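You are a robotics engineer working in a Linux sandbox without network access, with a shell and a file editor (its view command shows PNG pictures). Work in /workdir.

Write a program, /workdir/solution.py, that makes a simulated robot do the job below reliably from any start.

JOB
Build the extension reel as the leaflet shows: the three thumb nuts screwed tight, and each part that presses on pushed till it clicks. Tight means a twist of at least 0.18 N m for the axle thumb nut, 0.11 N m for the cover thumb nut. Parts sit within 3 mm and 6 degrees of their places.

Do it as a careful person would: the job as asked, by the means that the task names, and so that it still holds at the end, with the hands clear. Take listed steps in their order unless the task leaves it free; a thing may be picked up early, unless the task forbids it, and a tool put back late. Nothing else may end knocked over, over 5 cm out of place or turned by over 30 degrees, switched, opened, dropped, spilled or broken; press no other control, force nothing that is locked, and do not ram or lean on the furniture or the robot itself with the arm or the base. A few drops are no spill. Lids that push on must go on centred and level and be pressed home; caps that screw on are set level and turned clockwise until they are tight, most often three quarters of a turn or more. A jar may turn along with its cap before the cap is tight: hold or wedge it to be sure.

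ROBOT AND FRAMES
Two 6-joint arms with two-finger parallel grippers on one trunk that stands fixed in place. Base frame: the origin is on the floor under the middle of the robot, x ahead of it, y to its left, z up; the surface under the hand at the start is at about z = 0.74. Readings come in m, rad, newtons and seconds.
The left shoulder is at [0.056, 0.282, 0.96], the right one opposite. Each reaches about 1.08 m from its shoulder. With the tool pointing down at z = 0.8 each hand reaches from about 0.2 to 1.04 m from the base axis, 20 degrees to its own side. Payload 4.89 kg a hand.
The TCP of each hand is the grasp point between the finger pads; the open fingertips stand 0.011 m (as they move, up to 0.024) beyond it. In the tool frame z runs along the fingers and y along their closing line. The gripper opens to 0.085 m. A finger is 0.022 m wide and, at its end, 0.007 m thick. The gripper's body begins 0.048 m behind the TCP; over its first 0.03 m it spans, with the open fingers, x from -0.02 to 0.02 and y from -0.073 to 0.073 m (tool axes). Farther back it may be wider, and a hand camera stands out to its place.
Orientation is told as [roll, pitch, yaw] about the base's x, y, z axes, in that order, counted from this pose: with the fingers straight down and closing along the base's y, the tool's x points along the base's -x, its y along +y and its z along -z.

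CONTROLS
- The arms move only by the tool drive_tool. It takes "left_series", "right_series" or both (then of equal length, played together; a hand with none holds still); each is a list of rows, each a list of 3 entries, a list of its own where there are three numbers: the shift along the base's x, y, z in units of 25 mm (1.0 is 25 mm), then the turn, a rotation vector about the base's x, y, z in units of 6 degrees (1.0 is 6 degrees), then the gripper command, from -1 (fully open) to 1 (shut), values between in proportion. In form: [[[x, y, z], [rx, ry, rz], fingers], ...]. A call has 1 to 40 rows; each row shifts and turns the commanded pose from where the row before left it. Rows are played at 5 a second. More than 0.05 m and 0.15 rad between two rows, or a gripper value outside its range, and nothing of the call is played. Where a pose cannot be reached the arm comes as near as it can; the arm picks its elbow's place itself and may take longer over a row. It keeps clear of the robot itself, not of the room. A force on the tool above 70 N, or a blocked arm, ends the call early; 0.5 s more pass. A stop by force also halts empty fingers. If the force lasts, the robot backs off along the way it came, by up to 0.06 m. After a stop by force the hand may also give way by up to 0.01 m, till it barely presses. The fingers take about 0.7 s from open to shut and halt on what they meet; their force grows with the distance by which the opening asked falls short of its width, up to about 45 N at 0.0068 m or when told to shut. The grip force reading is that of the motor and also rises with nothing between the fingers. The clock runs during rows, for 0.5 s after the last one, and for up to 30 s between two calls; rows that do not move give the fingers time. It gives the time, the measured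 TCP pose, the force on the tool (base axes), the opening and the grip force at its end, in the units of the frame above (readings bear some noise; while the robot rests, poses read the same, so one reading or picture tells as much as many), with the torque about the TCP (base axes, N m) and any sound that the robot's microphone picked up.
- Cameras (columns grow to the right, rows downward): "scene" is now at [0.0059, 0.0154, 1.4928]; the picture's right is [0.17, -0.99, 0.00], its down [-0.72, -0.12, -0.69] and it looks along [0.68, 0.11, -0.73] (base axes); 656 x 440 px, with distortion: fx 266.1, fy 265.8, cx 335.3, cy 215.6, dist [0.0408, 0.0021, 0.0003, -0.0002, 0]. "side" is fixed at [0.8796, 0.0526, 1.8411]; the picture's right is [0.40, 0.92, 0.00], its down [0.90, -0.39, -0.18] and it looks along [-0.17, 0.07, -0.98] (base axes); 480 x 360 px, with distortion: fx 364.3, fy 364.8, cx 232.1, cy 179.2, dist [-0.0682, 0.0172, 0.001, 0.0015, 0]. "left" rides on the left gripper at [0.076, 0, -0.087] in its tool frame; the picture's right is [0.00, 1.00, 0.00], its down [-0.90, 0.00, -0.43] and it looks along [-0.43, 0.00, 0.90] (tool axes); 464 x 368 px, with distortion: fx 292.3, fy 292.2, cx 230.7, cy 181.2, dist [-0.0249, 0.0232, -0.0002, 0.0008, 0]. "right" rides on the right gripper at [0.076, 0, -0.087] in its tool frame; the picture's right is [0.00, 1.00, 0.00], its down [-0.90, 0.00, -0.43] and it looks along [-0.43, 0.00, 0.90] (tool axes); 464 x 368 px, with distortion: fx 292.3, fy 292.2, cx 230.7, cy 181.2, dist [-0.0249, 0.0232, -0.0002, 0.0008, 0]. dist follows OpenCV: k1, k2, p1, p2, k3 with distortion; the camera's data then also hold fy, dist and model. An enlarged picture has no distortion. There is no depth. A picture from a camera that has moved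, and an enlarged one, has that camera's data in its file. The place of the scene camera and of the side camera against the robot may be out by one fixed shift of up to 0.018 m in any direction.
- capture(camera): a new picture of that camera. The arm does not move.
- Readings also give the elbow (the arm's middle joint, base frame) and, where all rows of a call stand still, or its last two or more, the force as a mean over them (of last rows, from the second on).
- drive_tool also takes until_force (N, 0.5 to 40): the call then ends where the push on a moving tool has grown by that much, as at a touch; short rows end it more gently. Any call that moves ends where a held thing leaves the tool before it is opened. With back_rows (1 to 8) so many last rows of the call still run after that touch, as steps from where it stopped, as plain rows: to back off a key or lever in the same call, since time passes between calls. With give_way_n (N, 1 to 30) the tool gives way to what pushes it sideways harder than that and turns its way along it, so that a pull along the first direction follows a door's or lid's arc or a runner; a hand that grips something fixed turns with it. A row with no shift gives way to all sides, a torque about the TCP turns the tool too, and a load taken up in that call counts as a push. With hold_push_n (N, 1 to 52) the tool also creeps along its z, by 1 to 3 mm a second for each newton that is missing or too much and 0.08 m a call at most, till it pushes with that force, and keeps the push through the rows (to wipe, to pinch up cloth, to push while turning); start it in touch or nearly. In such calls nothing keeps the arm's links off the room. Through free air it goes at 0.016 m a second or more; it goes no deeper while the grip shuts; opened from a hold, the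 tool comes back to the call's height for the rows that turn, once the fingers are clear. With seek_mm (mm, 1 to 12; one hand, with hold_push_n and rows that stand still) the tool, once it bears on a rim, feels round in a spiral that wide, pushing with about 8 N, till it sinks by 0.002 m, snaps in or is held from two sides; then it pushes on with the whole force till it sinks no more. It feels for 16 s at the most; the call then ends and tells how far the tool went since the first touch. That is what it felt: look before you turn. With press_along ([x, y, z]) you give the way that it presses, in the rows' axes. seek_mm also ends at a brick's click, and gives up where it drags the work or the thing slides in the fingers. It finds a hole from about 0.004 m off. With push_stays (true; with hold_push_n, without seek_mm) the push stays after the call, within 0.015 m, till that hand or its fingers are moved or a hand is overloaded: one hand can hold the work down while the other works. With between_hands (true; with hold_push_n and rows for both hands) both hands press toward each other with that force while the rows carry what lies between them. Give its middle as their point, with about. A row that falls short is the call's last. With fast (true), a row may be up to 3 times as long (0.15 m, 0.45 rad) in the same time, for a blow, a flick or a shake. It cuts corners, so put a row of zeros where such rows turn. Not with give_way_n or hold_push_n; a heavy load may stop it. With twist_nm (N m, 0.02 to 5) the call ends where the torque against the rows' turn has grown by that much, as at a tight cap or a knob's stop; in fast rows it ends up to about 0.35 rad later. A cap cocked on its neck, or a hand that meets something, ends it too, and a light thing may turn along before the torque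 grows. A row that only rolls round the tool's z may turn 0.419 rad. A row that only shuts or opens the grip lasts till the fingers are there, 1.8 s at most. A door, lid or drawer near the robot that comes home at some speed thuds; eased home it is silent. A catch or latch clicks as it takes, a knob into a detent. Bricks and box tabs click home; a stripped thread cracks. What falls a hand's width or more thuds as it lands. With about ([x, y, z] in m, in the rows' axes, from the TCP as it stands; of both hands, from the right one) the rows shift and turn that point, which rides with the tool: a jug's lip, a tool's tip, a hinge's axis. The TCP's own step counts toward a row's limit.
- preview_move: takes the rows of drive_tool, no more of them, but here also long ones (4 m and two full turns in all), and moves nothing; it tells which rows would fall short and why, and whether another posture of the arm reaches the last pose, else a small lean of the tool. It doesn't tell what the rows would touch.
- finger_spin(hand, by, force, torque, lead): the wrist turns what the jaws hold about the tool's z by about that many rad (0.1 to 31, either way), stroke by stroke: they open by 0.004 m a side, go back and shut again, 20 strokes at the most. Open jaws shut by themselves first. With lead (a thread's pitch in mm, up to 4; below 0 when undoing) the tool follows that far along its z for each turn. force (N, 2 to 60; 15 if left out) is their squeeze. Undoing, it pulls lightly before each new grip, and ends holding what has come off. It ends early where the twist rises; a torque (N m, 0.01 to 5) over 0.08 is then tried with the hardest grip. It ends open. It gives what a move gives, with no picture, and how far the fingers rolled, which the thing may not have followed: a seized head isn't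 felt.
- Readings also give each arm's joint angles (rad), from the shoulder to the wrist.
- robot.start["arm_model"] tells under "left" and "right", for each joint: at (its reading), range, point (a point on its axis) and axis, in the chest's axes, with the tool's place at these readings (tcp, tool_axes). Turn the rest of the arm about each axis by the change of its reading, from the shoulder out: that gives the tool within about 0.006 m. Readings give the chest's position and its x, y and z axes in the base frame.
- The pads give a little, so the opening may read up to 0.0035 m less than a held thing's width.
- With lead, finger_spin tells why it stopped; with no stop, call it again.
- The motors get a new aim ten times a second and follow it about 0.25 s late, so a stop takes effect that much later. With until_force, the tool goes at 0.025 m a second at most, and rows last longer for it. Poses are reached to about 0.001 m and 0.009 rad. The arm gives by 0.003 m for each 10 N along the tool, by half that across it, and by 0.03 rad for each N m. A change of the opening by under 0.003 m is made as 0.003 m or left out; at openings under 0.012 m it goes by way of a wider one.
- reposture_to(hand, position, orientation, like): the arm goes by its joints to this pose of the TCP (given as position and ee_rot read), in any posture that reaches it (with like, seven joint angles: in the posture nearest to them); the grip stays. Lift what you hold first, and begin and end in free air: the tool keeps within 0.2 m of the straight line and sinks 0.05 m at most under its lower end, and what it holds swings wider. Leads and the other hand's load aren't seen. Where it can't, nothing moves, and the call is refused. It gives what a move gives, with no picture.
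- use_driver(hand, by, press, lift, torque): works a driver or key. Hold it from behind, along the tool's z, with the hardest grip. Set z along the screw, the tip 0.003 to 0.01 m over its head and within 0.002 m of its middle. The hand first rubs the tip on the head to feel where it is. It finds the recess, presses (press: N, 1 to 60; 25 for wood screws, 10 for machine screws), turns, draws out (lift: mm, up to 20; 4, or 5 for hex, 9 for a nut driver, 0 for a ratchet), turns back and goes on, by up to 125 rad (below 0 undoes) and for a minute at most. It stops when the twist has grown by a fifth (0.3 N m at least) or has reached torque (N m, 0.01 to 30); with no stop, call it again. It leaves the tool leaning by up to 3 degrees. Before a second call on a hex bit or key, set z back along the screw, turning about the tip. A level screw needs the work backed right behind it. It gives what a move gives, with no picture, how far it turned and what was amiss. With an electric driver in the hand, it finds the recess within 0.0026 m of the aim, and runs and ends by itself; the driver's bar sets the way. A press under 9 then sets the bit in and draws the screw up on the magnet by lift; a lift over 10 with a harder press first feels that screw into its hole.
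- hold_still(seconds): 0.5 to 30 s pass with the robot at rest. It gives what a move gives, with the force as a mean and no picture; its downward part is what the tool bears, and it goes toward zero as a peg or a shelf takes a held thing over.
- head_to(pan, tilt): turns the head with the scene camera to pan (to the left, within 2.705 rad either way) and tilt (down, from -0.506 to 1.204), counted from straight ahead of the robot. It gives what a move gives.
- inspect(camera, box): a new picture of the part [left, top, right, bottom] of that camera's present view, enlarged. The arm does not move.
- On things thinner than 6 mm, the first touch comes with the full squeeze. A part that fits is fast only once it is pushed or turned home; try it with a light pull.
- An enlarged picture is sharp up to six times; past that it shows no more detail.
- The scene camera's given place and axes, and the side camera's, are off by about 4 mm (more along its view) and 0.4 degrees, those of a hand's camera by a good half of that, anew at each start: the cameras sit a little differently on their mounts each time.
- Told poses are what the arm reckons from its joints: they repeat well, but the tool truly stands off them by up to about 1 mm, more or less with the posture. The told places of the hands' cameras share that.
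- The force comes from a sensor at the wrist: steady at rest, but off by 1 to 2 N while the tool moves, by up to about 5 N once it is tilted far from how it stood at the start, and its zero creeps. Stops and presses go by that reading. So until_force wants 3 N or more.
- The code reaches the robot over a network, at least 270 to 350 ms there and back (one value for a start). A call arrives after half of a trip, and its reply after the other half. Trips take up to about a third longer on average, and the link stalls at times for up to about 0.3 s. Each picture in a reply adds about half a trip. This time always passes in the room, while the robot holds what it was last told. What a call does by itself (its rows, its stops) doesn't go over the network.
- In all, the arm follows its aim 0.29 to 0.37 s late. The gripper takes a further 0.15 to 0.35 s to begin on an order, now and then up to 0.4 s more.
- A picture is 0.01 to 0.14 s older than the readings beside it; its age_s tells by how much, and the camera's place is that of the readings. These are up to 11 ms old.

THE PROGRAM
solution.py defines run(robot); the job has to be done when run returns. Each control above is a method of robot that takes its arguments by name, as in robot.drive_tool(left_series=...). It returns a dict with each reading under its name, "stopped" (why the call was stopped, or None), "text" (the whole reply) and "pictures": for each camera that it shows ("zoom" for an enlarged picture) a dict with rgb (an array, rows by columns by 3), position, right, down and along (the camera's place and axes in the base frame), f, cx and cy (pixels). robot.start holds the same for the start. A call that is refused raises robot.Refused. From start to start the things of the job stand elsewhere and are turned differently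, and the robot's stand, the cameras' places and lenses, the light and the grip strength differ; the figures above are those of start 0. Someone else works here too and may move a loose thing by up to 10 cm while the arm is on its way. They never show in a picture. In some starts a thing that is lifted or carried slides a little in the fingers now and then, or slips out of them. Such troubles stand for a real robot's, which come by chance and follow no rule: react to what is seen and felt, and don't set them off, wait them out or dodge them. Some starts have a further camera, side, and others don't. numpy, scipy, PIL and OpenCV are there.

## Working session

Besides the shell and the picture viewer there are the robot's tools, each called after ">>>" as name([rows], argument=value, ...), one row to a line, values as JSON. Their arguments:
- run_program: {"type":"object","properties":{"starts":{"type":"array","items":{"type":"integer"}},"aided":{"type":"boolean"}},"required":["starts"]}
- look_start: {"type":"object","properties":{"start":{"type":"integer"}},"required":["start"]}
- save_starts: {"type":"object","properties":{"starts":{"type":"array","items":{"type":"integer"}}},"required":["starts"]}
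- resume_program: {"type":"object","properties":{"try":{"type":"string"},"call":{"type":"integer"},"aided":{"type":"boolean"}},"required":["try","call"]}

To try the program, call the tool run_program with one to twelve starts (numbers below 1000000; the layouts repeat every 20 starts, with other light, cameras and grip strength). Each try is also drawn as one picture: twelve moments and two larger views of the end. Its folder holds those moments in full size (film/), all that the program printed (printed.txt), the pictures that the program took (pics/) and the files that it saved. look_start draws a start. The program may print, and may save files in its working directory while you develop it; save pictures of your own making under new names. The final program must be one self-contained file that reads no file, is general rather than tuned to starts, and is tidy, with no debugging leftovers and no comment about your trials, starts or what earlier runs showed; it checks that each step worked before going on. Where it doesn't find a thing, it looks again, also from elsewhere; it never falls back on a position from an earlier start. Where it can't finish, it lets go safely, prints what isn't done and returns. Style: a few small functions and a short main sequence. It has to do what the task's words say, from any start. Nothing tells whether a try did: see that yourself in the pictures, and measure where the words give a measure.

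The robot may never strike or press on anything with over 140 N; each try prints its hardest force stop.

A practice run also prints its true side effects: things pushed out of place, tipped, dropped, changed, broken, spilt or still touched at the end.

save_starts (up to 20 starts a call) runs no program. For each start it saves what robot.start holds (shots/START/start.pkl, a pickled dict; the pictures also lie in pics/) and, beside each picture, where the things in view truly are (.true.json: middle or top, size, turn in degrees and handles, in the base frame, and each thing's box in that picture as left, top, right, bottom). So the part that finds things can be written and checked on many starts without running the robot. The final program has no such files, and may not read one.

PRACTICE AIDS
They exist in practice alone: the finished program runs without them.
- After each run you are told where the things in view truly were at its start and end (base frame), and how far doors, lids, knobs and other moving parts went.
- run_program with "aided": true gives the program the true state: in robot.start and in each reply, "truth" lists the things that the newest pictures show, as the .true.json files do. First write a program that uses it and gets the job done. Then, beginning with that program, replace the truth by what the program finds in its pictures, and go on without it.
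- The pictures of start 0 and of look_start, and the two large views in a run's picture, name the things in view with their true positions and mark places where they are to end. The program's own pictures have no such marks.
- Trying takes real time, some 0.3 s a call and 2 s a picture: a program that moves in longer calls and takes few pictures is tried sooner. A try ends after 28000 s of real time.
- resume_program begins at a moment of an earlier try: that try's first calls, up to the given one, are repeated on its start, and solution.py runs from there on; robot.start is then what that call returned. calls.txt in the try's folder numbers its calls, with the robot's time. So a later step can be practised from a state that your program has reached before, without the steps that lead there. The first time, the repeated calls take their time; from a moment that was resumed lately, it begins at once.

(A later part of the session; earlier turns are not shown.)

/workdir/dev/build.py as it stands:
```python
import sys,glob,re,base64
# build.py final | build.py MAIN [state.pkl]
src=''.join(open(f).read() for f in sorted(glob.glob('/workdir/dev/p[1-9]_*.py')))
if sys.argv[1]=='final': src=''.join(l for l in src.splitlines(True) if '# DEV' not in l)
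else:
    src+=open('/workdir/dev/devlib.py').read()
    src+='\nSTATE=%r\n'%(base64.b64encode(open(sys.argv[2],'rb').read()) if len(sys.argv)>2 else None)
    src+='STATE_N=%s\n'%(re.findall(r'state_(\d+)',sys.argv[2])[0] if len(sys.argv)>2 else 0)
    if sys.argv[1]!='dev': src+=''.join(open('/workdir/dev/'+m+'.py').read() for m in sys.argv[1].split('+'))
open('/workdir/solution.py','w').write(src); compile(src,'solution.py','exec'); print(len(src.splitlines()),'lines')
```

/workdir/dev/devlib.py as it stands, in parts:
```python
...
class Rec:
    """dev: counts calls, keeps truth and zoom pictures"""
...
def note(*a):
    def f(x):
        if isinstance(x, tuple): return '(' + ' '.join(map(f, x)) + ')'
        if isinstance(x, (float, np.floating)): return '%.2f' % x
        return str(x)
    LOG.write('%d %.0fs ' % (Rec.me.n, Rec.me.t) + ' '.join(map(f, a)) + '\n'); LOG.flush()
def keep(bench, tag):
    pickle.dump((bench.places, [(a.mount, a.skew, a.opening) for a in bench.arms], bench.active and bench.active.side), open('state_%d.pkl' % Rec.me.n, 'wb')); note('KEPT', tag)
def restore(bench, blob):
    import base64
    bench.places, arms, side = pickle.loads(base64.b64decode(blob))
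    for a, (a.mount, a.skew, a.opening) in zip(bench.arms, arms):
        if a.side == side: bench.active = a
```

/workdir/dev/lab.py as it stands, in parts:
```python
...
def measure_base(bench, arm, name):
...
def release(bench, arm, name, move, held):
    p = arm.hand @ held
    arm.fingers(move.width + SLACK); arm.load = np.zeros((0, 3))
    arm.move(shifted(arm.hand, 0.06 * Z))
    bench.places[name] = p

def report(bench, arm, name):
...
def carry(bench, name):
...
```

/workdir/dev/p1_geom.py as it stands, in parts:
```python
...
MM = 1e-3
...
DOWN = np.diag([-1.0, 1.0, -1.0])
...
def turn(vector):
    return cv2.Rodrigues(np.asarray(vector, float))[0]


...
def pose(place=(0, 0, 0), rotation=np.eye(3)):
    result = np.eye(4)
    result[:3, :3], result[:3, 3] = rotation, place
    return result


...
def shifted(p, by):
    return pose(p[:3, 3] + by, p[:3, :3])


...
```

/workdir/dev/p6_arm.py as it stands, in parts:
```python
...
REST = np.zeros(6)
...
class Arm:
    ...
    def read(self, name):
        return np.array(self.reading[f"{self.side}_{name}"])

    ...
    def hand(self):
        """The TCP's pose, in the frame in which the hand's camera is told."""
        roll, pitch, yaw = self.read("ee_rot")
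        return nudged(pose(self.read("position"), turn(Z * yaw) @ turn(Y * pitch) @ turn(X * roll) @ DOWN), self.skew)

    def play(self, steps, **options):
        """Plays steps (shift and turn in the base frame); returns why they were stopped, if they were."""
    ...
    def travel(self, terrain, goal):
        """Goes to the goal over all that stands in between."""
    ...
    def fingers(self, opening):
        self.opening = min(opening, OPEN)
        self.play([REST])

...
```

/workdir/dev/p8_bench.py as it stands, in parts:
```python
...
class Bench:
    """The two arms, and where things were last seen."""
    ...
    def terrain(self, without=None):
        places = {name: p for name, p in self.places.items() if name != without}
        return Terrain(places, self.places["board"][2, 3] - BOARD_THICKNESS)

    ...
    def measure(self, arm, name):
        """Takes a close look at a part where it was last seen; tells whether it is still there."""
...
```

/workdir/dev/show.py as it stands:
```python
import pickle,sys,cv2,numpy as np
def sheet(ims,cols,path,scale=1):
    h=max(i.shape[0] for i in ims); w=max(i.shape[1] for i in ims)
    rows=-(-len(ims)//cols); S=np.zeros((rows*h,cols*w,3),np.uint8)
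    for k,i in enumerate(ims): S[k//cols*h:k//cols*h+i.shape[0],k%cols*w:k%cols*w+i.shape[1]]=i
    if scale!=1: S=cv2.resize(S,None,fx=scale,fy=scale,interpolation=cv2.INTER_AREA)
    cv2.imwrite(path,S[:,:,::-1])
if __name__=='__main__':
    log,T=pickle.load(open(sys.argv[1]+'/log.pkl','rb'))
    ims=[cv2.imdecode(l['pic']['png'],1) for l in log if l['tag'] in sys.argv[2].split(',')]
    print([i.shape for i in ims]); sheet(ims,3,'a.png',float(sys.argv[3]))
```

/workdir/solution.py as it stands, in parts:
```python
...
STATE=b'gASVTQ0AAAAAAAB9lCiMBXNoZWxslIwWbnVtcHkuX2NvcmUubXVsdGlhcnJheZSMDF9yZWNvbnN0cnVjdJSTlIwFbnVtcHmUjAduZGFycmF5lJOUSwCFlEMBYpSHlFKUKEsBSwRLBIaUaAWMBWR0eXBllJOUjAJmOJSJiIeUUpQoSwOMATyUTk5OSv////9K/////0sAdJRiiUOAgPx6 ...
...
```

>>> resume_program(try="008_start22", call=119)

```text
start 22: the program ran to its end; ended at 410 s after 99 calls; force stops 0; side effects: none; picture: runs/010_start22/film.png
truly, at the start (base frame, m): bearing bush middle [0.707, 0.353, 0.753], turned 19.0 degrees; reel drum middle [0.762, 0.135, 0.781], turned -169.0 degrees; axle washer middle [0.733, 0.287, 0.761], turned -90.0 degrees; drum cover middle [0.738, -0.295, 0.763], turned -90.0 degrees; axle thumb nut middle [0.62, 0.056, 0.759], turned -109.0 degrees; lead guide middle [0.876, 0.292, 0.746], turned 163.0 degrees; cover thumb nut middle [0.632, -0.429, 0.764], turned -118.0 degrees; cover thumb nut middle [0.809, -0.441, 0.764], turned 36.0 degrees; thermal cutout middle [0.69, -0.486, 0.748], turned 5.0 degrees; reset button middle [0.676, -0.413, 0.758], turned 112.0 degrees; socket module middle [0.802, 0.28, 0.766], turned 4.0 degrees; crank grip middle [0.632, -0.499, 0.75], turned -174.0 degrees; carrying handle middle [0.588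, -0.39, 0.772], turned -90.0 degrees; reel shell middle [0.703, -0.07, 0.778], turned -90.0 degrees; reel parts board middle [0.698, -0.07, 0.755], turned -90.0 degrees
truly, at the end (base frame, m): bearing bush middle [0.693, -0.069, 0.774], turned -93.0 degrees; reel drum middle [0.694, -0.07, 0.793], turned -89.0 degrees; axle washer middle [0.693, -0.069, 0.789], turned -119.0 degrees; drum cover middle [0.738, -0.295, 0.763], turned -90.0 degrees; axle thumb nut middle [0.62, 0.056, 0.759], turned -109.0 degrees; lead guide middle [0.876, 0.292, 0.746], turned 163.0 degrees; cover thumb nut middle [0.632, -0.429, 0.764], turned -118.0 degrees; cover thumb nut middle [0.809, -0.441, 0.764], turned 36.0 degrees; thermal cutout middle [0.69, -0.486, 0.748], turned 5.0 degrees; reset button middle [0.676, -0.413, 0.758], turned 112.0 degrees; socket module middle [0.802, 0.28, 0.766], turned 4.0 degrees; crank grip middle [0.632, -0.499, 0.75], turned -174.0 degrees; carrying handle middle [0.588, -0.39, 0.772], turned -90.0 degrees; reel shell middle [0.703, -0.069, 0.778], turned -90.0 degrees; reel parts board middle [0.698, -0.07, 0.755], turned -90.0 degrees; reel leaflet middle [0.973, -0.07, 0.873], turned -90.0 degrees
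4, 1.0499]
right_ee_rot: [0.0, 0.002, -0.002]
right_contact_force: [-0.6, -0.7, -1.0]
right_mean force: [-0.52, -0.51, -0.95]
right_wrist_torque: [0.1, -0.08, 0.03]
right_grip_width: 0.0853
right_finger_force: 0.0
right_joint angles: [-0.126, -0.332, 0.0, 2.082, 1.747, 1.571, -0.124]
right_elbow: [-0.0761, -0.3958, 1.3619]
left joints allow a turn about the tool's z of: [3.491, -2.443]
chest position: [-0.0008, 0.0001, 0.96]
chest axes: [[1.0, 0.0, 0.0011], [0.0, 1.0, -0.0002], [-0.0011, 0.0002, 1.0]]
head pan, tilt: [0.0, 0.798]
['stopped', 'text', 'time_s', 'left_position', 'left_ee_rot', 'left_contact_force', 'left_mean force', 'left_wrist_torque', 'left_grip_width', 'left_finger_force', 'left_joint angles', 'left_elbow', 'right_position', 'right_ee_rot', 'right_contact_force', 'right_mean force', 'right_wrist_torque', 'right_grip_width', 'right_finger_force', 'right_joint angles', 'right_elbow', "left joints allow a turn about the tool's z of", 'chest position', 'chest axes', 'head pan, tilt', 'pictures']
time_s: 399.9
left_position: [0.6931, -0.0688, 0.8108]
left_ee_rot: [-0.007, -0.012, -0.518]
left_contact_force: [0.3, -1.1, 2.1]
left_wrist_torque: [0.13, 0.01, 0.01]
left_grip_width: 0.0321
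left_finger_force: 37.9
left_joint angles: [0.487, 0.902, 0.0, 1.122, 2.037, 1.564, -0.03]
left_elbow: [0.3509, 0.2579, 1.2231]
right_position: [0.4207, -0.3306, 1.0496]
right_ee_rot: [0.0, 0.004, -0.002]
right_contact_force: [-0.5, -0.4, -0.8]
right_wrist_torque: [0.05, -0.06, 0.04]
right_grip_width: 0.0853
right_finger_force: 0.1
right_joint angles: [-0.126, -0.332, 0.0, 2.082, 1.747, 1.571, -0.124]
right_elbow: [-0.0761, -0.3958, 1.3619]
left joints allow a turn about the tool's z of: [2.967, -2.967]
chest position: [0.0001, 0.0, 0.96]
chest axes: [[1.0, 0.0, 0.0], [0.0, 1.0, 0.0], [0.0, 0.0, 1.0]]
head pan, tilt: [0.0, 0.798]
stopped in row 14 (left hand): the force on the tool changed by as much as was asked; the commanded pose now lies on the row's line, as far along as the tool got
['stopped', 'text', 'time_s', 'left_position', 'left_ee_rot', 'left_contact_force', 'left_wrist_torque', 'left_grip_width', 'left_finger_force', 'left_joint angles', 'left_elbow', 'right_position', 'right_ee_rot', 'right_contact_force', 'right_wrist_torque', 'right_grip_width', 'right_finger_force', 'right_joint angles', 'right_elbow', "left joints allow a turn about the tool's z of", 'chest position', 'chest axes', 'head pan, tilt', 'stopped in row 14 (left hand)', 'pictures']
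```

```bash
cd /workdir && cat runs/010_start22/notes.txt | cut -c1-330; ls runs/010_start22; tail -3 runs/010_start22/calls.txt
```

```text
126 240s base shell [ 1.58 -0.84  0.62] [ 0. -0.  0.] (0.77 574.26)
130 247s measure bearing bush left [0.08 0.08 0.06] tilt 0.13 (0.86 610.38)
130 247s plan bearing bush left 0.87 lean 11.25 tips [-1.5  0.   7.5]
132 251s pregrasp [-0.69  0.84 -0.01] (0.85 310.26)
134 256s settle [-0.11 -0.18 -0.06] [ 0.03  0.02 -0.15]
135 257s settle [-0.11 -0.18 -0.06] [0.03 0.01 0.37]
136 259s settle [-0.11 -0.18 -0.06] [ 0.03  0.02 -0.15]
138 262s grip 26.00 25.90 30.2 [-0.6 -0.9  0.7] held [-2.76  0.07 30.88]
141 269s hold [-0.71  0.06 -0.48] [ 0.13 -0.13  0.07] (0.58 165.04) free [-1.26  0.05  0.79] [-0.01  0.4   1.49] (0.62 183.07)
142 269s hover base [ 0.49 -0.71  0.  ] (0.24 1.32)
143 271s settle [ 0.1   0.01 -0.05] [-0.02  0.06  0.08]
   [144 drive_tool] left joints allow a turn about the tool's z of: [2.793, -3.316] | stopped in row 20 (left hand): the force on the tool changed by as much as was asked; the commanded pose now lies on the row's line, as far along as the tool got
144 276s met True [0.43 0.21 0.15] [-1.1 -0.4  0.7] [ 0.08 -0.17 -0.04]
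   [145 drive_tool] left joints allow a turn about the tool's z of: [2.793, -3.316]
145 279s pressed 10 [ 0.88 -0.13  0.15] [-3.1  0.8  9.6] 25.90
   [146 drive_tool] left joints allow a turn about the tool's z of: [2.793, -3.316]
146 281s pressed 25 [ 1.34 -0.5  -1.56] [-4.2  0.3 23.4] 25.90
   [147 drive_tool] left joints allow a turn about the tool's z of: [2.793, -3.316]
147 284s pressed 40 [ 1.58 -0.45 -2.56] [-9.6  3.7 41.5] 25.90
153 294s RESULT bearing bush [1.03 0.28 7.96] tilt 0.03 yaw -42.42 (0.81 462.99)
153 294s KEPT bearing bush
157 304s base shell [-0.39  0.21 -0.03] [0. 0. 0.] (0.78 374.57)
161 310s measure reel drum left [-0.08  0.2   0.29] tilt 0.10 (0.80 979.75)
161 310s plan reel drum left 0.42 lean 0.00 tips [0. 0. 7.]
163 313s pregrasp [-0.54 -0.47  0.02] (0.73 376.90)
165 318s settle [0.02 0.05 0.74] [ 0.22 -0.13  0.07]
166 319s settle [ 0.22  0.35 -0.56] [-0.3   0.41  0.07]
167 321s settle [-0.28  0.55  0.24] [-0.26 -0.11  0.01]
169 324s grip 35.00 35.90 32.3 [-1.   0.2  0.7] held [-0.62 -0.13 29.85]
172 330s hold [-0.62  0.29 -0.57] [-0.11  0.22 -0.07] (0.72 372.34) free [-0.62  0.29 -0.64] [-0.1   0.2  -0.08] (0.72 372.58)
173 330s hover base [0. 0. 0.] (0.00 0.00)
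174 332s settle [0.33 0.67 0.18] [-0.23  0.01 -0.08]
175 334s settle [ 0.33 -0.73 -0.32] [ 0.29  0.02 -0.19]
176 335s settle [-0.07  0.47  0.18] [-0.23  0.01  0.26]
   [178 drive_tool] left joints allow a turn about the tool's z of: [3.491, -2.443] | stopped in row 6 (left hand): the force on the tool changed by as much as was asked; the commanded pose now lies on the row's line, as far along as the tool got
178 339s met True [ 0.38  0.15 23.32] [-1.1 -0.4  1.1] [ 0.04 -0.17 -0.01]
   [179 drive_tool] left joints allow a turn about the tool's z of: [3.491, -2.443]
179 341s pressed 10 [ 0.56  0.05 23.22] [-2.7  0.8  8.3] 35.90
   [180 drive_tool] left joints allow a turn about the tool's z of: [3.491, -2.443]
180 344s pressed 25 [0.88 0.1  0.53] [-3.8  2.6 21.5] 35.90
   [181 drive_tool] left joints allow a turn about the tool's z of: [3.491, -2.443]
181 347s pressed 40 [ 1.32  0.05 -2.07] [-8.2  5.4 39.8] 35.90
187 357s RESULT reel drum [ 1.19 -0.54 12.03] tilt 0.18 yaw 0.23 (0.79 816.58)
187 357s KEPT reel drum
191 364s base shell [ 0.92  0.01 -0.8 ] [0. 0. 0.] (0.85 346.93)
195 370s measure axle washer left [ 0.37  0.18 -0.91] tilt 1.87 (0.92 380.91)
195 370s plan axle washer left 1.40 lean 0.00 tips [ 0.   0.  -1.5]
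197 373s pregrasp [ 0.17 -0.09 -0.  ] (0.84 188.48)
199 377s settle [-0.35 -0.2   0.11] [-0.09 -0.08 -0.07]
200 379s settle [-0.25 -0.2   0.11] [ 0.43  0.43 -0.06]
201 380s settle [-0.25 -0.2   0.01] [-0.09 -0.08  0.39]
203 384s grip 31.00 32.10 37.1 [-0.2 -0.4  0.5] held [-0.98  0.07 21.96]
206 389s hold [-0.26  0.19 -0.2 ] [-0.61  0.78  0.01] (0.87 257.08) free [ 0.01  0.17 -0.59] [-0.94  1.24  0.47] (0.86 255.90)
207 389s hover base [-0.02 -0.27 -0.  ] (0.62 90.76)
208 392s settle [ 0.29 -0.02  0.37] [-0.23  0.08  0.35]
209 393s settle [ 0.29 -0.02  0.27] [-0.24  0.08 -0.17]
210 395s settle [-0.81  0.08  0.27] [ 0.23  0.08 -0.17]
   [212 drive_tool] left joints allow a turn about the tool's z of: [2.967, -2.967] | stopped in row 14 (left hand): the force on the tool changed by as much as was asked; the commanded pose now lies on the row's line, as far along as the tool got
212 400s met True [-0.08  0.47  0.83] [ 0.3 -1.1  2.1] [0.13 0.01 0.01]
218 409s RESULT axle washer [-0.38  0.22 37.12] tilt 1.35 yaw -29.63 (0.92 357.79)
218 409s KEPT axle washer
calls.txt
film
film.png
notes.txt
pics
printed.txt
s_0126_0.jpg
s_0141_1.jpg
s_0142_2.jpg
s_0153_3.jpg
s_0157_4.jpg
s_0172_5.jpg
s_0173_6.jpg
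s_0187_7.jpg
s_0191_8.jpg
s_0206_9.jpg
s_0207_10.jpg
s_0218_11.jpg
solution.py
state_153.pkl
state_187.pkl
state_218.pkl
216 405.2 s inspect
217 409.2 s drive_tool
218 409.5 s inspect
```

```bash
cd /workdir && cat > dev/snaps.py <<'E'
import sys,glob,cv2
sys.path.insert(0,'/workdir/dev')
from show import sheet
r=glob.glob('/workdir/runs/'+sys.argv[1]+'*')[0]
lo,hi=(int(sys.argv[2]),int(sys.argv[3])) if len(sys.argv)>3 else (0,99999)
fs=[f for f in sorted(glob.glob(r+'/s_*.jpg')) if lo<=int(f.split('/')[-1].split('_')[1])<=hi]
sheet([cv2.imread(f)[:,:,::-1] for f in fs],min(4,len(fs)),'/workdir/a.png',float(sys.argv[4]) if len(sys.argv)>4 else 0.8); print(len(fs))
E
python3 dev/snaps.py 010
```

```text
12
```

View /workdir/a.png

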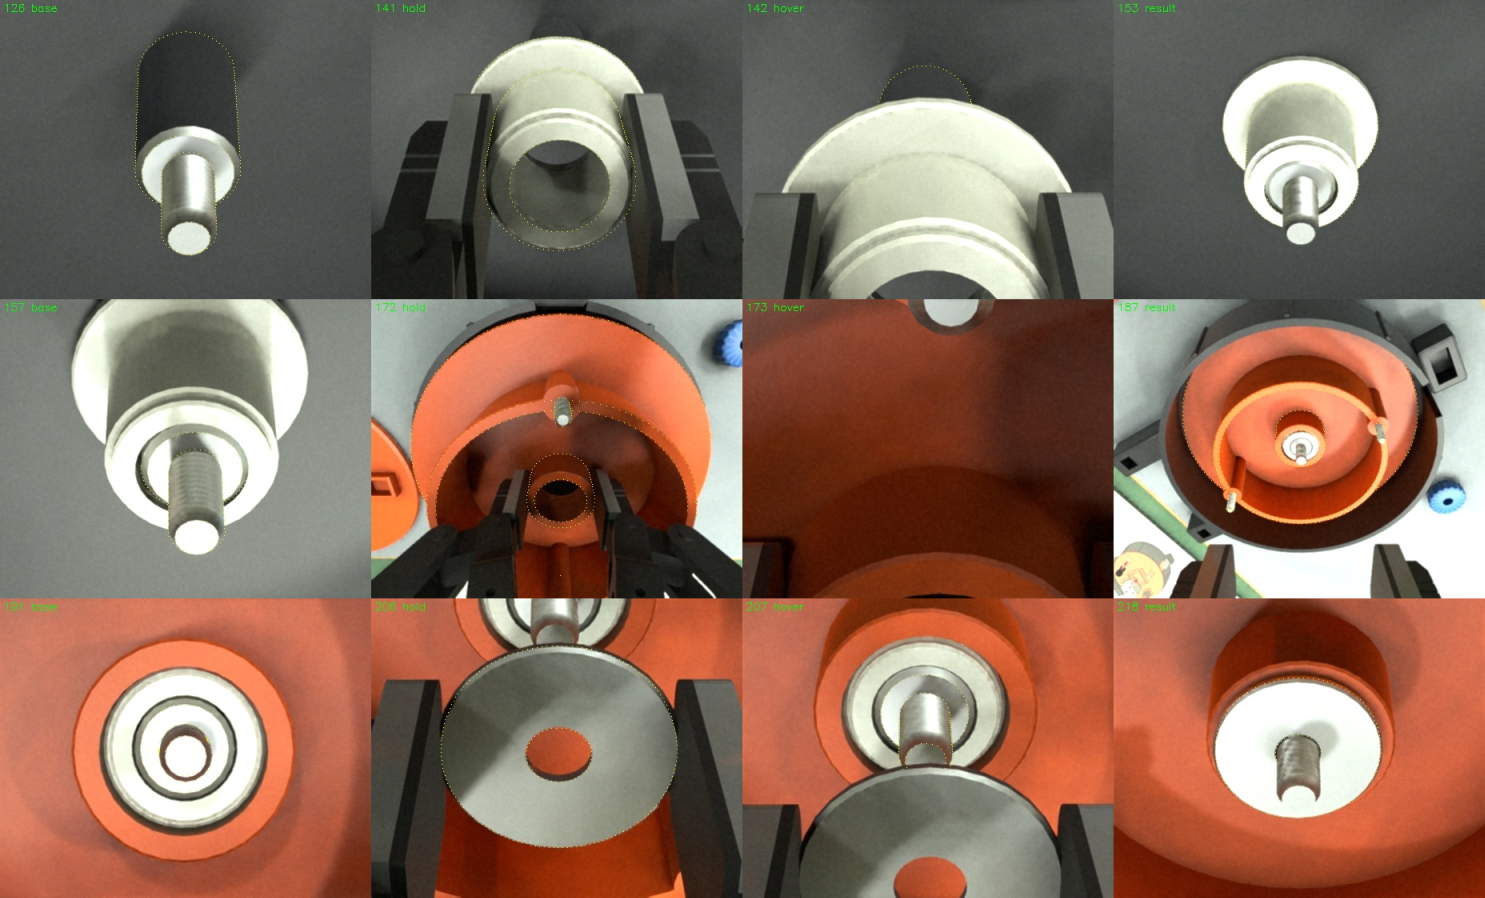

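```bash
cd /workdir && cat > dev/exp3.py <<'E'
def run(robot):
    robot = Rec(robot); bench = Bench(robot); restore(bench, STATE)
    arm = bench.arms[0]
    arm.travel(bench.terrain(), pose([0.62, 0.05, 0.9], turn(Z * 0.3) @ DOWN))
    def series(tag, steps, n):
        p0, r0, out = arm.read('position'), arm.read('ee_rot'), []
        for _ in range(n):
            arm.play([np.array(s, float) * [MM, MM, MM, .01745, .01745, .01745] for s in steps])
            out.append(np.r_[(arm.read('position') - p0) * 1e3, np.degrees(arm.read('ee_rot') - r0)])
        note(tag, '\n', np.array(out).T)
    series('x+.2', [[.2, 0, 0, 0, 0, 0]], 14)
    series('big', [[5.2, 3.3, 0, 0, 0, 2.2]], 8)
    series('yaw+.1', [[0, 0, 0, 0, 0, .1]], 10)
    series('there and back', [[4, 4, 4, 0, 0, 0], [0] * 6, [0] * 6, [-3.8, -3.8, -3.8, 0, 0, 0]], 8)
    series('down with x+.2', [[.2, 0, -5, 0, 0, 0]], 8)
    name = 'axle thumb nut'
    move, held, at, height = carry(bench, name); arm = move.arm
    keep(bench, 'nut on')
    for _ in range(4):
        arm.reading = robot.finger_spin(hand=arm.side, by=31, force=15, torque=0.22, lead=1.25)
        note('spun', height(), arm.read('contact_force'), arm.read('wrist_torque'), arm.read('grip_width') * 1e3, arm.read('ee_rot'))
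        if 'twist' in arm.reading['text']: break
    release(bench, arm, name, move, held); report(bench, arm, name); measure_base(bench, arm, 'carrying handle'); keep(bench, name)
E
python3 dev/build.py lab+exp3 runs/010_start22/state_218.pkl
```

```text
1186 lines
```

>>> resume_program(try="010_start22", call=218)

```text
start 22: the program ran to its end; ended at 711 s after 92 calls; force stops 0; side effects: none; picture: runs/011_start22/film.png
truly, at the start (base frame, m): bearing bush middle [0.707, 0.353, 0.753], turned 19.0 degrees; reel drum middle [0.762, 0.135, 0.781], turned -169.0 degrees; axle washer middle [0.733, 0.287, 0.761], turned -90.0 degrees; drum cover middle [0.738, -0.295, 0.763], turned -90.0 degrees; axle thumb nut middle [0.62, 0.056, 0.759], turned -109.0 degrees; lead guide middle [0.876, 0.292, 0.746], turned 163.0 degrees; cover thumb nut middle [0.632, -0.429, 0.764], turned -118.0 degrees; cover thumb nut middle [0.809, -0.441, 0.764], turned 36.0 degrees; thermal cutout middle [0.69, -0.486, 0.748], turned 5.0 degrees; reset button middle [0.676, -0.413, 0.758], turned 112.0 degrees; socket module middle [0.802, 0.28, 0.766], turned 4.0 degrees; crank grip middle [0.632, -0.499, 0.75], turned -174.0 degrees; carrying handle middle [0.588, -0.39, 0.772], turned -90.0 degrees; reel shell middle [0.703, -0.07, 0.778], turned -90.0 degrees; reel parts board middle [0.698, -0.07, 0.755], turned -90.0 degrees
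truly, at the end (base frame, m): bearing bush middle [0.693, -0.068, 0.774], turned -101.0 degrees; reel drum middle [0.693, -0.068, 0.793], turned -99.0 degrees; axle washer middle [0.693, -0.067, 0.789], turned -127.0 degrees; drum cover middle [0.738, -0.295, 0.763], turned -90.0 degrees; axle thumb nut middle [0.693, -0.067, 0.797], turned -123.0 degrees; lead guide middle [0.876, 0.292, 0.746], turned 163.0 degrees; cover thumb nut middle [0.632, -0.429, 0.764], turned -118.0 degrees; cover thumb nut middle [0.809, -0.441, 0.764], turned 36.0 degrees; thermal cutout middle [0.69, -0.486, 0.748], turned 5.0 degrees; reset button middle [0.676, -0.413, 0.758], turned 112.0 degrees; socket module middle [0.802, 0.28, 0.766], turned 4.0 degrees; crank grip middle [0.632, -0.499, 0.75], turned -174.0 degrees; carrying handle middle [0.588, -0.39, 0.772], turned -90.0 degrees; reel shell middle [0.703, -0.069, 0.778], turned -98.0 degrees; reel parts board middle [0.698, -0.07, 0.755], turned -90.0 degrees; reel leaflet middle [0.973, -0.07, 0.873], turned -90.0 degrees
```

```bash
cd /workdir && cat runs/011_start22/notes.txt | sed 's/[a-z]* joints allow a turn[^]]*\]//' | cut -c1-430
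```

```text
236 433s x+.2 
 [[ 0.    0.    0.    1.    0.9   0.9   0.9   0.9   1.7   1.7   1.7   1.7   1.7   2.8 ]
 [ 0.    0.    0.    0.1   0.1   0.1   0.1   0.1  -0.1  -0.2  -0.2  -0.2  -0.2  -0.1 ]
 [-0.1  -0.1  -0.1   0.1   0.1   0.    0.1   0.1   0.    0.    0.    0.    0.   -0.1 ]
 [ 0.    0.    0.    0.    0.    0.    0.    0.    0.    0.    0.    0.    0.    0.  ]
 [ 0.11  0.11  0.11  0.11  0.11  0.11  0.11  0.11  0.11  0.11  0.11  0.11  0.11  0.11]
 [ 0.    0.    0.    0.    0.    0.    0.    0.    0.    0.    0.    0.    0.    0.  ]]
244 443s big 
 [[ 4.7  10.   15.5  20.9  25.6  30.7  36.2  41.5 ]
 [ 3.1   6.3   9.4  13.   16.2  19.9  22.7  26.2 ]
 [-0.4  -0.3  -0.2   0.1  -0.2   0.1  -0.4  -0.8 ]
 [ 0.    0.06  0.06  0.    0.    0.06  0.06  0.  ]
 [ 0.    0.    0.    0.    0.   -0.06  0.   -0.06]
 [ 2.18  4.41  6.47  8.77 10.89 13.18 15.3  17.76]]
254 455s yaw+.1 
 [[-0.2  -0.2  -0.2  -0.2  -0.2  -0.2  -0.2  -0.2  -0.2  -0.2 ]
 [-0.2  -0.2  -0.2  -0.2  -0.2  -0.2  -0.2  -0.2  -0.2  -0.2 ]
 [ 0.2   0.2   0.2   0.2   0.2   0.2   0.2   0.1   0.1   0.1 ]
 [ 0.    0.    0.    0.    0.    0.    0.    0.    0.    0.  ]
 [ 0.    0.    0.    0.06  0.06  0.06  0.06  0.06  0.06  0.06]
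 [-0.06 -0.06 -0.06  0.4   0.4   0.4   0.4   0.4   0.92  0.92]]
262 469s there and back 
 [[-0.1   0.4   0.7   0.8   0.8   1.1   1.2   1.5 ]
 [-0.3   0.7   0.7   0.7   0.8   1.3   1.3   1.5 ]
 [ 0.2   1.1   1.4   1.3   1.6   2.    1.9   2.2 ]
 [ 0.11  0.11  0.11  0.11  0.11  0.11  0.11  0.11]
 [ 0.    0.    0.    0.    0.    0.    0.    0.  ]
 [ 0.    0.    0.    0.    0.    0.    0.    0.  ]]
270 479s down with x+.2 
 [[  0.     0.3    1.1    1.2    1.4    1.2    1.3    2.4 ]
 [ -0.3   -0.2   -0.4   -0.2   -0.3   -0.6   -0.2    0.4 ]
 [ -5.1   -9.8  -15.3  -20.5  -24.8  -30.1  -34.9  -40.1 ]
 [ -0.11  -0.11   0.    -0.11  -0.11  -0.11  -0.11  -0.11]
 [  0.     0.     0.     0.     0.     0.     0.     0.  ]
 [  0.     0.     0.     0.     0.     0.     0.     0.  ]]
274 485s base shell [0.03 0.05 0.08] [0. 0. 0.] (0.63 115.04)
278 490s measure axle thumb nut left [ 0.16  0.09 -0.91] tilt 0.29 (0.77 321.66)
278 490s plan axle thumb nut left 0.78 lean 0.00 tips [0.  0.  4.5]
280 492s pregrasp [ 0.44 -0.22  0.  ] (0.72 160.86)
282 496s settle [-0.37  0.16 -0.15] [ 0.13 -0.06 -0.1 ]
283 498s settle [-0.37  0.26 -0.25] [-0.39 -0.18 -0.09]
284 499s settle [ 0.83 -0.84  0.45] [ 0.13 -0.06 -0.1 ]
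286 502s grip 30.50 30.50 29.6 [-0.8 -0.9  1.3] held [ 0.73  0.42 27.65]
289 507s hold [-0.67 -0.32 -0.46] [ 0.19 -0.83  0.06] (0.66 181.39) free [-0.69 -0.44 -0.63] [ 0.9  -1.5   0.44] (0.67 184.44)
290 507s hover base [ 0.03 -0.4   0.  ] (0.71 69.44)
291 510s settle [ 0.03 -0.27 -0.13] [0.31 0.27 0.09]
292 511s settle [-0.07 -0.17 -0.03] [-0.26 -0.26  0.09]
293 512s settle [ 0.03  0.53 -0.23] [-0.26 -0.26  0.09]
   [295 drive_tool]  | stopped in row 9 (left hand): the force on the tool changed by as much as was asked; the commanded pose now lies on the row's line, as far along as the tool got
295 517s met True [ 0.33 -0.04  7.03] [-0.7 -0.2  1.9] [-0.07 -0.11 -0.04]
295 517s KEPT nut on
   [296 finger_spin] fingers rolled: 18.326 | strokes: 7
296 586s spun [-0.76  1.12  3.93] [-1.3 -0.5  1.4] [ 0.08 -0.18 -0.03] 45.90 [-0.01 -0.02 -3.14]
   [297 finger_spin] fingers rolled: 15.708 | strokes: 6
297 653s spun [-0.82  1.22  1.63] [-1.1 -0.3  1.5] [ 0.03 -0.18 -0.03] 45.10 [-0.01 -0.01 -3.13]
   [298 finger_spin] fingers rolled: 3.508 | strokes: 4 | stopped: the twist at the wrist rose to the torque asked for
298 691s spun [-0.96  2.46  1.04] [-1.2 -0.1  1.6] [-0.01 -0.19  0.01] 45.10 [ 0.01  0.02 -0.83]
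304 700s RESULT axle thumb nut [-0.32  1.77 37.79] tilt 2.66 yaw -49.00 (0.78 327.81)
310 710s base shell [ 0.21  1.94 -0.55] [-0.    0.   -0.74] (0.42 164.32)
310 710s KEPT axle thumb nut
```

```bash
cd /workdir && cp runs/011_start22/state_295.pkl runs/011_start22/state_297.pkl && cat > dev/exp4.py <<'E'
def run(robot):
    robot = Rec(robot); bench = Bench(robot); restore(bench, STATE)
    arm = bench.arms[0]; arm.opening = 0.045
    note(arm.read('joint angles'), robot.start['text'][-300:])
    arm.reading = robot.finger_spin(hand=arm.side, by=31, force=15, lead=1.25)
    note('spun', arm.hand[:3, 3] * 1e3, arm.read('contact_force'), arm.read('wrist_torque'), arm.read('ee_rot'), arm.read('joint angles'))
    roll = arm.read('joint angles')[6]
    back = np.r_[0, 0, 0, 0, 0, 0.4]
    arm.play([back] * int(max(0, (1.5 + roll) / 0.4)))
    note('back', arm.read('joint angles'), arm.read('wrist_torque'))
    arm.fingers(0.0)
    note('shut', arm.read('grip_width') * 1e3, arm.read('contact_force'), arm.read('wrist_torque'))
    arm.play([REST] * 6, hold_push_n=20)
    note('push', arm.hand[:3, 3] * 1e3, arm.read('contact_force'), arm.read('wrist_torque'))
    for k in range(26):
        arm.play([np.r_[0, 0, 0, 0, 0, -np.radians(3)]] * 2, hold_push_n=20)
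        note(k, 'yaw', np.degrees(arm.read('ee_rot')[2]), arm.hand[:3, 3] * 1e3, arm.read('contact_force'), arm.read('wrist_torque'))
    arm.fingers(0.045); arm.move(shifted(arm.hand, 0.06 * Z))
    bench.measure(arm, 'shell')
E
python3 dev/build.py lab+exp4 runs/011_start22/state_297.pkl; cat > dev/n.sh <<'E'
#!/bin/bash
cat /workdir/runs/$1*/notes.txt | sed 's/[a-z]* joints allow a turn[^]]*\]//; s/; the commanded pose now lies.*//; s/: the force on the tool changed by as much as was asked/ FORCE/' | grep -v '^ *\[[0-9]* drive_tool\] *$' | cut -c1-${2:-260}
E
chmod +x dev/n.sh
```

```text
1182 lines
```

>>> resume_program(try="011_start22", call=297)

```text
start 22: the program ran to its end; ended at 791 s after 39 calls; force stops 0; side effects: none; picture: runs/012_start22/film.png
truly, at the start (base frame, m): bearing bush middle [0.707, 0.353, 0.753], turned 19.0 degrees; reel drum middle [0.762, 0.135, 0.781], turned -169.0 degrees; axle washer middle [0.733, 0.287, 0.761], turned -90.0 degrees; drum cover middle [0.738, -0.295, 0.763], turned -90.0 degrees; axle thumb nut middle [0.62, 0.056, 0.759], turned -109.0 degrees; lead guide middle [0.876, 0.292, 0.746], turned 163.0 degrees; cover thumb nut middle [0.632, -0.429, 0.764], turned -118.0 degrees; cover thumb nut middle [0.809, -0.441, 0.764], turned 36.0 degrees; thermal cutout middle [0.69, -0.486, 0.748], turned 5.0 degrees; reset button middle [0.676, -0.413, 0.758], turned 112.0 degrees; socket module middle [0.802, 0.28, 0.766], turned 4.0 degrees; crank grip middle [0.632, -0.499, 0.75], turned -174.0 degrees; carrying handle middle [0.588, -0.39, 0.772], turned -90.0 degrees; reel shell middle [0.703, -0.07, 0.778], turned -90.0 degrees; reel parts board middle [0.698, -0.07, 0.755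], turned -90.0 degrees
truly, at the end (base frame, m): reel drum middle [0.698, -0.067, 0.793], turned -65.0 degrees; axle washer middle [0.697, -0.067, 0.789], turned -93.0 degrees; drum cover middle [0.737, -0.306, 0.763], turned -89.0 degrees; axle thumb nut middle [0.697, -0.067, 0.797], turned -164.0 degrees; lead guide middle [0.876, 0.292, 0.746], turned 163.0 degrees; cover thumb nut middle [0.632, -0.429, 0.764], turned -118.0 degrees; cover thumb nut middle [0.809, -0.441, 0.764], turned 36.0 degrees; thermal cutout middle [0.69, -0.486, 0.748], turned 5.0 degrees; reset button middle [0.676, -0.413, 0.758], turned 112.0 degrees; socket module middle [0.802, 0.28, 0.766], turned 4.0 degrees; crank grip middle [0.632, -0.499, 0.75], turned -174.0 degrees; carrying handle middle [0.588, -0.39, 0.772], turned -90.0 degrees; reel shell middle [0.706, -0.062, 0.778], turned -61.0 degrees; reel parts board middle [0.698, -0.07, 0.755], turned -90.0 degrees; reel leaflet middle [0.973, -0.07, 0.873], turned -90.0 degrees
```

```bash
cd /workdir; dev/n.sh 012
```

```text
300 0s [ 0.49  0.9   0.    1.09  1.99  1.57 -2.65] ight_finger_force: 0.0
right_joint angles: [-0.126, -0.332, 0.0, 2.082, 1.747, 1.571, -0.124]
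right_elbow: [-0.0759, -0.3959, 1.362]
chest position: [-0.0002, -0.0001, 0.96]
chest axes: [[1.0, 0.0, 0.0], [0.0, 1.0, 0.0], [0.0, 0.0, 1.0]]
head pan, tilt: [0.0, 0.798]
fingers rolled: 15.708
strokes: 6
   [301 finger_spin] fingers rolled: 9.687 | strokes: 9
301 735s spun [695.65 -68.2  818.57] [-0.7  0.   0.3] [ 0.   -0.1  -0.01] [ 0.01  0.02 -0.3 ] [0.49 0.91 0.   1.07 1.97 1.57 0.19]
302 737s back [0.48 0.9  0.   1.1  2.   1.55 1.78] [ 0.08 -0.13 -0.01]
303 739s shut 30.00 [-1.  -1.5  1.7] [ 0.18 -0.2  -0.01]
304 741s push [695.35 -68.   818.57] [-4.8  2.  18.3] [ 0.12 -0.14 -0.02]
305 742s 0 yaw 70.02 [695.05 -68.2  817.77] [-5.3  1.  17.2] [ 0.18 -0.01  0.56]
306 744s 1 yaw 63.60 [695.15 -68.3  817.07] [-5.6  1.8 19.2] [0.16 0.06 0.47]
307 745s 2 yaw 57.70 [695.05 -68.6  815.87] [-5.6  2.3 17.1] [ 0.08 -0.03  0.39]
308 747s 3 yaw 51.28 [694.75 -68.7  814.67] [-7.4  0.4 18.8] [0.11 0.01 0.27]
309 748s 4 yaw 45.21 [694.75 -68.7  813.47] [-8.3  3.4 18.7] [ 0.02 -0.08  0.18]
310 750s 5 yaw 39.48 [694.65 -68.6  813.37] [-8.3  3.1 20.4] [ 0.07 -0.04  0.33]
311 751s 6 yaw 33.52 [694.65 -68.6  813.37] [-5.7  1.8 19.8] [ 0.19 -0.06  0.36]
312 752s 7 yaw 27.39 [694.65 -68.5  813.37] [-5.2  2.6 19.1] [ 0.08 -0.02  0.36]
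313 754s 8 yaw 21.60 [694.85 -68.4  813.27] [-5.2  2.6 19.7] [ 0.01 -0.12  0.33]
314 755s 9 yaw 15.58 [694.85 -68.4  813.17] [-5.1  1.9 18.8] [ 0.13 -0.13  0.43]
315 757s 10 yaw 9.68 [694.95 -68.3  813.07] [-4.4  1.4 20.2] [0.22 0.03 0.5 ]
316 758s 11 yaw 4.01 [694.95 -68.3  813.17] [-4.1  1.9 19.6] [0.18 0.06 0.59]
317 760s 12 yaw -1.89 [694.95 -68.3  813.17] [-5.6  2.5 21.2] [0.06 0.   0.64]
318 761s 13 yaw -7.91 [695.05 -68.2  813.17] [-4.8  2.7 21. ] [0.12 0.   0.64]
319 762s 14 yaw -14.04 [695.05 -68.2  813.17] [-5.   2.3 21.5] [0.14 0.02 0.61]
320 764s 15 yaw -20.11 [695.15 -68.2  813.07] [-4.6  2.  19.3] [ 0.11 -0.03  0.61]
321 765s 16 yaw -25.90 [695.25 -68.2  812.97] [-5.8  2.8 19.3] [ 0.03 -0.14  0.69]
322 767s 17 yaw -31.91 [695.65 -68.4  812.87] [-4.5  2.5 21.4] [ 0.   -0.03  0.58]
323 768s 18 yaw -37.99 [696.15 -68.8  812.87] [-2.5  1.7 20.3] [-0.03 -0.05  0.49]
324 770s 19 yaw -44.52 [696.15 -68.8  812.77] [-3.7  0.9 20.3] [ 0.05 -0.09  0.37]
325 771s 20 yaw -50.76 [696.05 -68.9  812.77] [-2.5  1.5 18.7] [ 0.   -0.02  0.24]
326 773s 21 yaw -56.21 [696.25 -69.2  812.97] [-2.3 -0.4 17.8] [-0.07 -0.11  0.47]
327 774s 22 yaw -61.82 [696.25 -69.5  812.97] [-3.3 -1.3 19.5] [-0.07 -0.14  0.76]
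328 775s 23 yaw -68.12 [696.15 -69.5  812.97] [-3.2 -0.8 22. ] [-0.02  0.    0.5 ]
329 777s 24 yaw -74.20 [696.05 -69.3  812.97] [-3.5 -1.  20.6] [ 0.04 -0.05  0.41]
330 778s 25 yaw -80.62 [695.85 -68.9  813.07] [-2.5 -1.5 20.2] [0.04 0.06 0.28]
336 790s measure shell left [ 3.67  2.09 -0.2 ] tilt 0.25 (0.65 443.21)
```

```bash
cd /workdir && cat > dev/exp4.py <<'E'
def run(robot):
    robot = Rec(robot); bench = Bench(robot); restore(bench, STATE)
    arm = bench.arms[0]; arm.opening = 0.045
    def log(tag):
        t = {x['name']: x['yaw'] for x in robot.capture(camera='left')['truth']}
        note(tag, 'hand', np.degrees(arm.read('ee_rot')[2]), 'nut', t.get('axle thumb nut'), 'shell', t.get('reel shell'), 'z', arm.hand[2, 3] * 1e3, arm.read('contact_force'), 'T', arm.read('wrist_torque')[2], arm.read('grip_width') * 1e3, arm.read('finger_force'))
    log('start')
    arm.reading = robot.finger_spin(hand=arm.side, by=12, force=15, lead=1.25, torque=0.07)
    log('spun')
    roll = arm.read('joint angles')[6]
    arm.play([np.r_[0, 0, 0, 0, 0, 0.4]] * int(max(0, (1.5 - roll) / 0.4)))
    arm.fingers(0.0); log('shut')
    step = lambda d: [np.r_[0, 0, 0, 0, 0, -np.radians(d)]] * 2
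    for k in range(7): arm.play(step(2)); log('free')
    for k in range(12): arm.play(step(2), hold_push_n=10); log('push10')
    for k in range(10): arm.play(step(-2), hold_push_n=10); log('undo')
    arm.fingers(0.045); arm.move(shifted(arm.hand, 0.06 * Z))
E
python3 dev/build.py lab+exp4 runs/011_start22/state_297.pkl
```

```text
1180 lines
```

>>> resume_program(try="011_start22", call=297, aided=true)

```text
start 22: the program ran to its end; ended at 758 s after 69 calls; force stops 0; side effects: none; picture: runs/013_start22/film.png
truly, at the start (base frame, m): bearing bush middle [0.707, 0.353, 0.753], turned 19.0 degrees; reel drum middle [0.762, 0.135, 0.781], turned -169.0 degrees; axle washer middle [0.733, 0.287, 0.761], turned -90.0 degrees; drum cover middle [0.738, -0.295, 0.763], turned -90.0 degrees; axle thumb nut middle [0.62, 0.056, 0.759], turned -109.0 degrees; lead guide middle [0.876, 0.292, 0.746], turned 163.0 degrees; cover thumb nut middle [0.632, -0.429, 0.764], turned -118.0 degrees; cover thumb nut middle [0.809, -0.441, 0.764], turned 36.0 degrees; thermal cutout middle [0.69, -0.486, 0.748], turned 5.0 degrees; reset button middle [0.676, -0.413, 0.758], turned 112.0 degrees; socket module middle [0.802, 0.28, 0.766], turned 4.0 degrees; crank grip middle [0.632, -0.499, 0.75], turned -174.0 degrees; carrying handle middle [0.588, -0.39, 0.772], turned -90.0 degrees; reel shell middle [0.703, -0.07, 0.778], turned -90.0 degrees; reel parts board middle [0.698, -0.07, 0.755], turned -90.0 degrees
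truly, at the end (base frame, m): reel drum middle [0.693, -0.074, 0.793], turned -96.0 degrees; axle washer middle [0.692, -0.073, 0.789], turned -126.0 degrees; drum cover middle [0.738, -0.295, 0.763], turned -90.0 degrees; axle thumb nut middle [0.692, -0.073, 0.797], turned -104.0 degrees; lead guide middle [0.876, 0.292, 0.746], turned 163.0 degrees; cover thumb nut middle [0.632, -0.429, 0.764], turned -118.0 degrees; cover thumb nut middle [0.809, -0.441, 0.764], turned 36.0 degrees; thermal cutout middle [0.69, -0.486, 0.748], turned 5.0 degrees; reset button middle [0.676, -0.413, 0.758], turned 112.0 degrees; socket module middle [0.802, 0.28, 0.766], turned 4.0 degrees; crank grip middle [0.632, -0.499, 0.75], turned -174.0 degrees; carrying handle middle [0.588, -0.39, 0.772], turned -90.0 degrees; reel shell middle [0.702, -0.074, 0.778], turned -96.0 degrees; reel parts board middle [0.698, -0.07, 0.755], turned -90.0 degrees; reel leaflet middle [0.973, -0.07, 0.873], turned -90.0 degrees
```

```bash
cd /workdir; dev/n.sh 013
```

```text
301 0s start hand -179.56 nut 105.00 shell -90.00 z 818.67 [-1.1 -0.3  1.5] T -0.03 45.10 0.2
   [302 finger_spin] fingers rolled: 3.508 | strokes: 4 | stopped: the twist at the wrist rose to the torque asked for
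303 694s spun hand -30.83 nut -107.00 shell -82.00 z 817.97 [-0.6 -0.9  0.7] T 0.00 45.10 0.0
306 698s shut hand 37.99 nut -107.00 shell -82.00 z 818.07 [-1.7 -0.7  2.1] T -0.01 30.80 38.0
308 699s free hand 34.61 nut -107.00 shell -82.00 z 818.07 [-0.4 -0.8  1.3] T 0.29 30.50 38.3
310 701s free hand 30.48 nut -107.00 shell -82.00 z 818.07 [-0.7 -0.4  0.8] T 0.26 30.00 38.0
312 703s free hand 26.47 nut -110.00 shell -84.00 z 817.97 [-0.5 -0.2  0.3] T 0.32 30.00 37.9
314 705s free hand 22.63 nut -113.00 shell -87.00 z 817.87 [-0.2 -0.9  1. ] T 0.27 30.00 37.5
316 707s free hand 18.68 nut -116.00 shell -90.00 z 817.87 [-1.2 -1.3  0.8] T 0.27 30.00 37.8
318 709s free hand 14.50 nut -120.00 shell -93.00 z 817.87 [-1.4 -0.9  0.4] T 0.28 30.00 37.9
320 711s free hand 10.60 nut -124.00 shell -96.00 z 817.87 [-1.2  1.4  1.6] T 0.17 30.00 37.8
322 713s push10 hand 7.10 nut -127.00 shell -97.00 z 817.77 [-2.3  1.   9.4] T 0.50 30.00 37.6
324 715s push10 hand 3.09 nut -129.00 shell -97.00 z 817.67 [-3.9  1.7  8.6] T 0.58 30.00 37.6
326 717s push10 hand -0.74 nut -132.00 shell -97.00 z 817.67 [-2.8  0.7  7.9] T 0.67 30.50 37.4
328 719s push10 hand -4.70 nut -132.00 shell -97.00 z 817.37 [-0.6  0.5  9.7] T 0.58 30.80 37.8
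330 721s push10 hand -8.88 nut -132.00 shell -97.00 z 816.97 [-0.5  0.3  9.6] T 0.49 30.80 38.0
332 722s push10 hand -13.01 nut -133.00 shell -97.00 z 816.77 [0.6 0.3 9.4] T 0.40 30.80 37.2
334 724s push10 hand -17.30 nut -133.00 shell -97.00 z 816.37 [-0.9  0.1  9.1] T 0.33 30.80 37.9
336 726s push10 hand -21.31 nut -133.00 shell -97.00 z 815.87 [-1.7  0.8 10.5] T 0.26 30.50 37.8
338 728s push10 hand -25.50 nut -133.00 shell -97.00 z 815.57 [-0.5 -0.4  8.6] T 0.26 30.00 38.0
340 730s push10 hand -28.82 nut -133.00 shell -97.00 z 815.37 [-0.6  0.5 10. ] T 0.50 30.00 37.4
342 732s push10 hand -32.49 nut -133.00 shell -97.00 z 815.37 [-0.3  0.5  9. ] T 0.70 30.50 37.7
344 734s push10 hand -36.61 nut -134.00 shell -97.00 z 815.07 [-0.9  0.   8.1] T 0.57 30.80 38.2
346 736s undo hand -34.49 nut -134.00 shell -97.00 z 814.67 [-0.4 -0.2 10.7] T -0.24 30.50 37.9
348 738s undo hand -30.71 nut -134.00 shell -97.00 z 814.37 [-1.4  0.7  8.6] T -0.39 30.00 37.6
350 740s undo hand -26.81 nut -133.00 shell -97.00 z 813.87 [0.3 0.3 8.5] T -0.41 30.00 37.4
352 742s undo hand -23.03 nut -129.00 shell -97.00 z 813.77 [0.4 0.2 8.8] T -0.37 30.00 37.7
354 744s undo hand -18.51 nut -125.00 shell -97.00 z 813.67 [0.3 0.1 9.3] T -0.27 30.00 37.9
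356 746s undo hand -14.50 nut -121.00 shell -97.00 z 813.67 [1.7 0.5 6.7] T -0.23 30.00 37.8
358 748s undo hand -10.20 nut -116.00 shell -97.00 z 813.57 [0.6 0.6 9.7] T -0.12 30.00 37.4
360 749s undo hand -6.19 nut -112.00 shell -97.00 z 813.57 [ 0.2 -0.4 10.2] T -0.12 30.00 38.1
362 751s undo hand -2.29 nut -108.00 shell -97.00 z 813.67 [-0.9  2.7  9.9] T -0.17 30.00 37.8
364 753s undo hand 1.49 nut -105.00 shell -97.00 z 813.57 [-0.6  0.9  9.8] T -0.17 30.00 37.6
```

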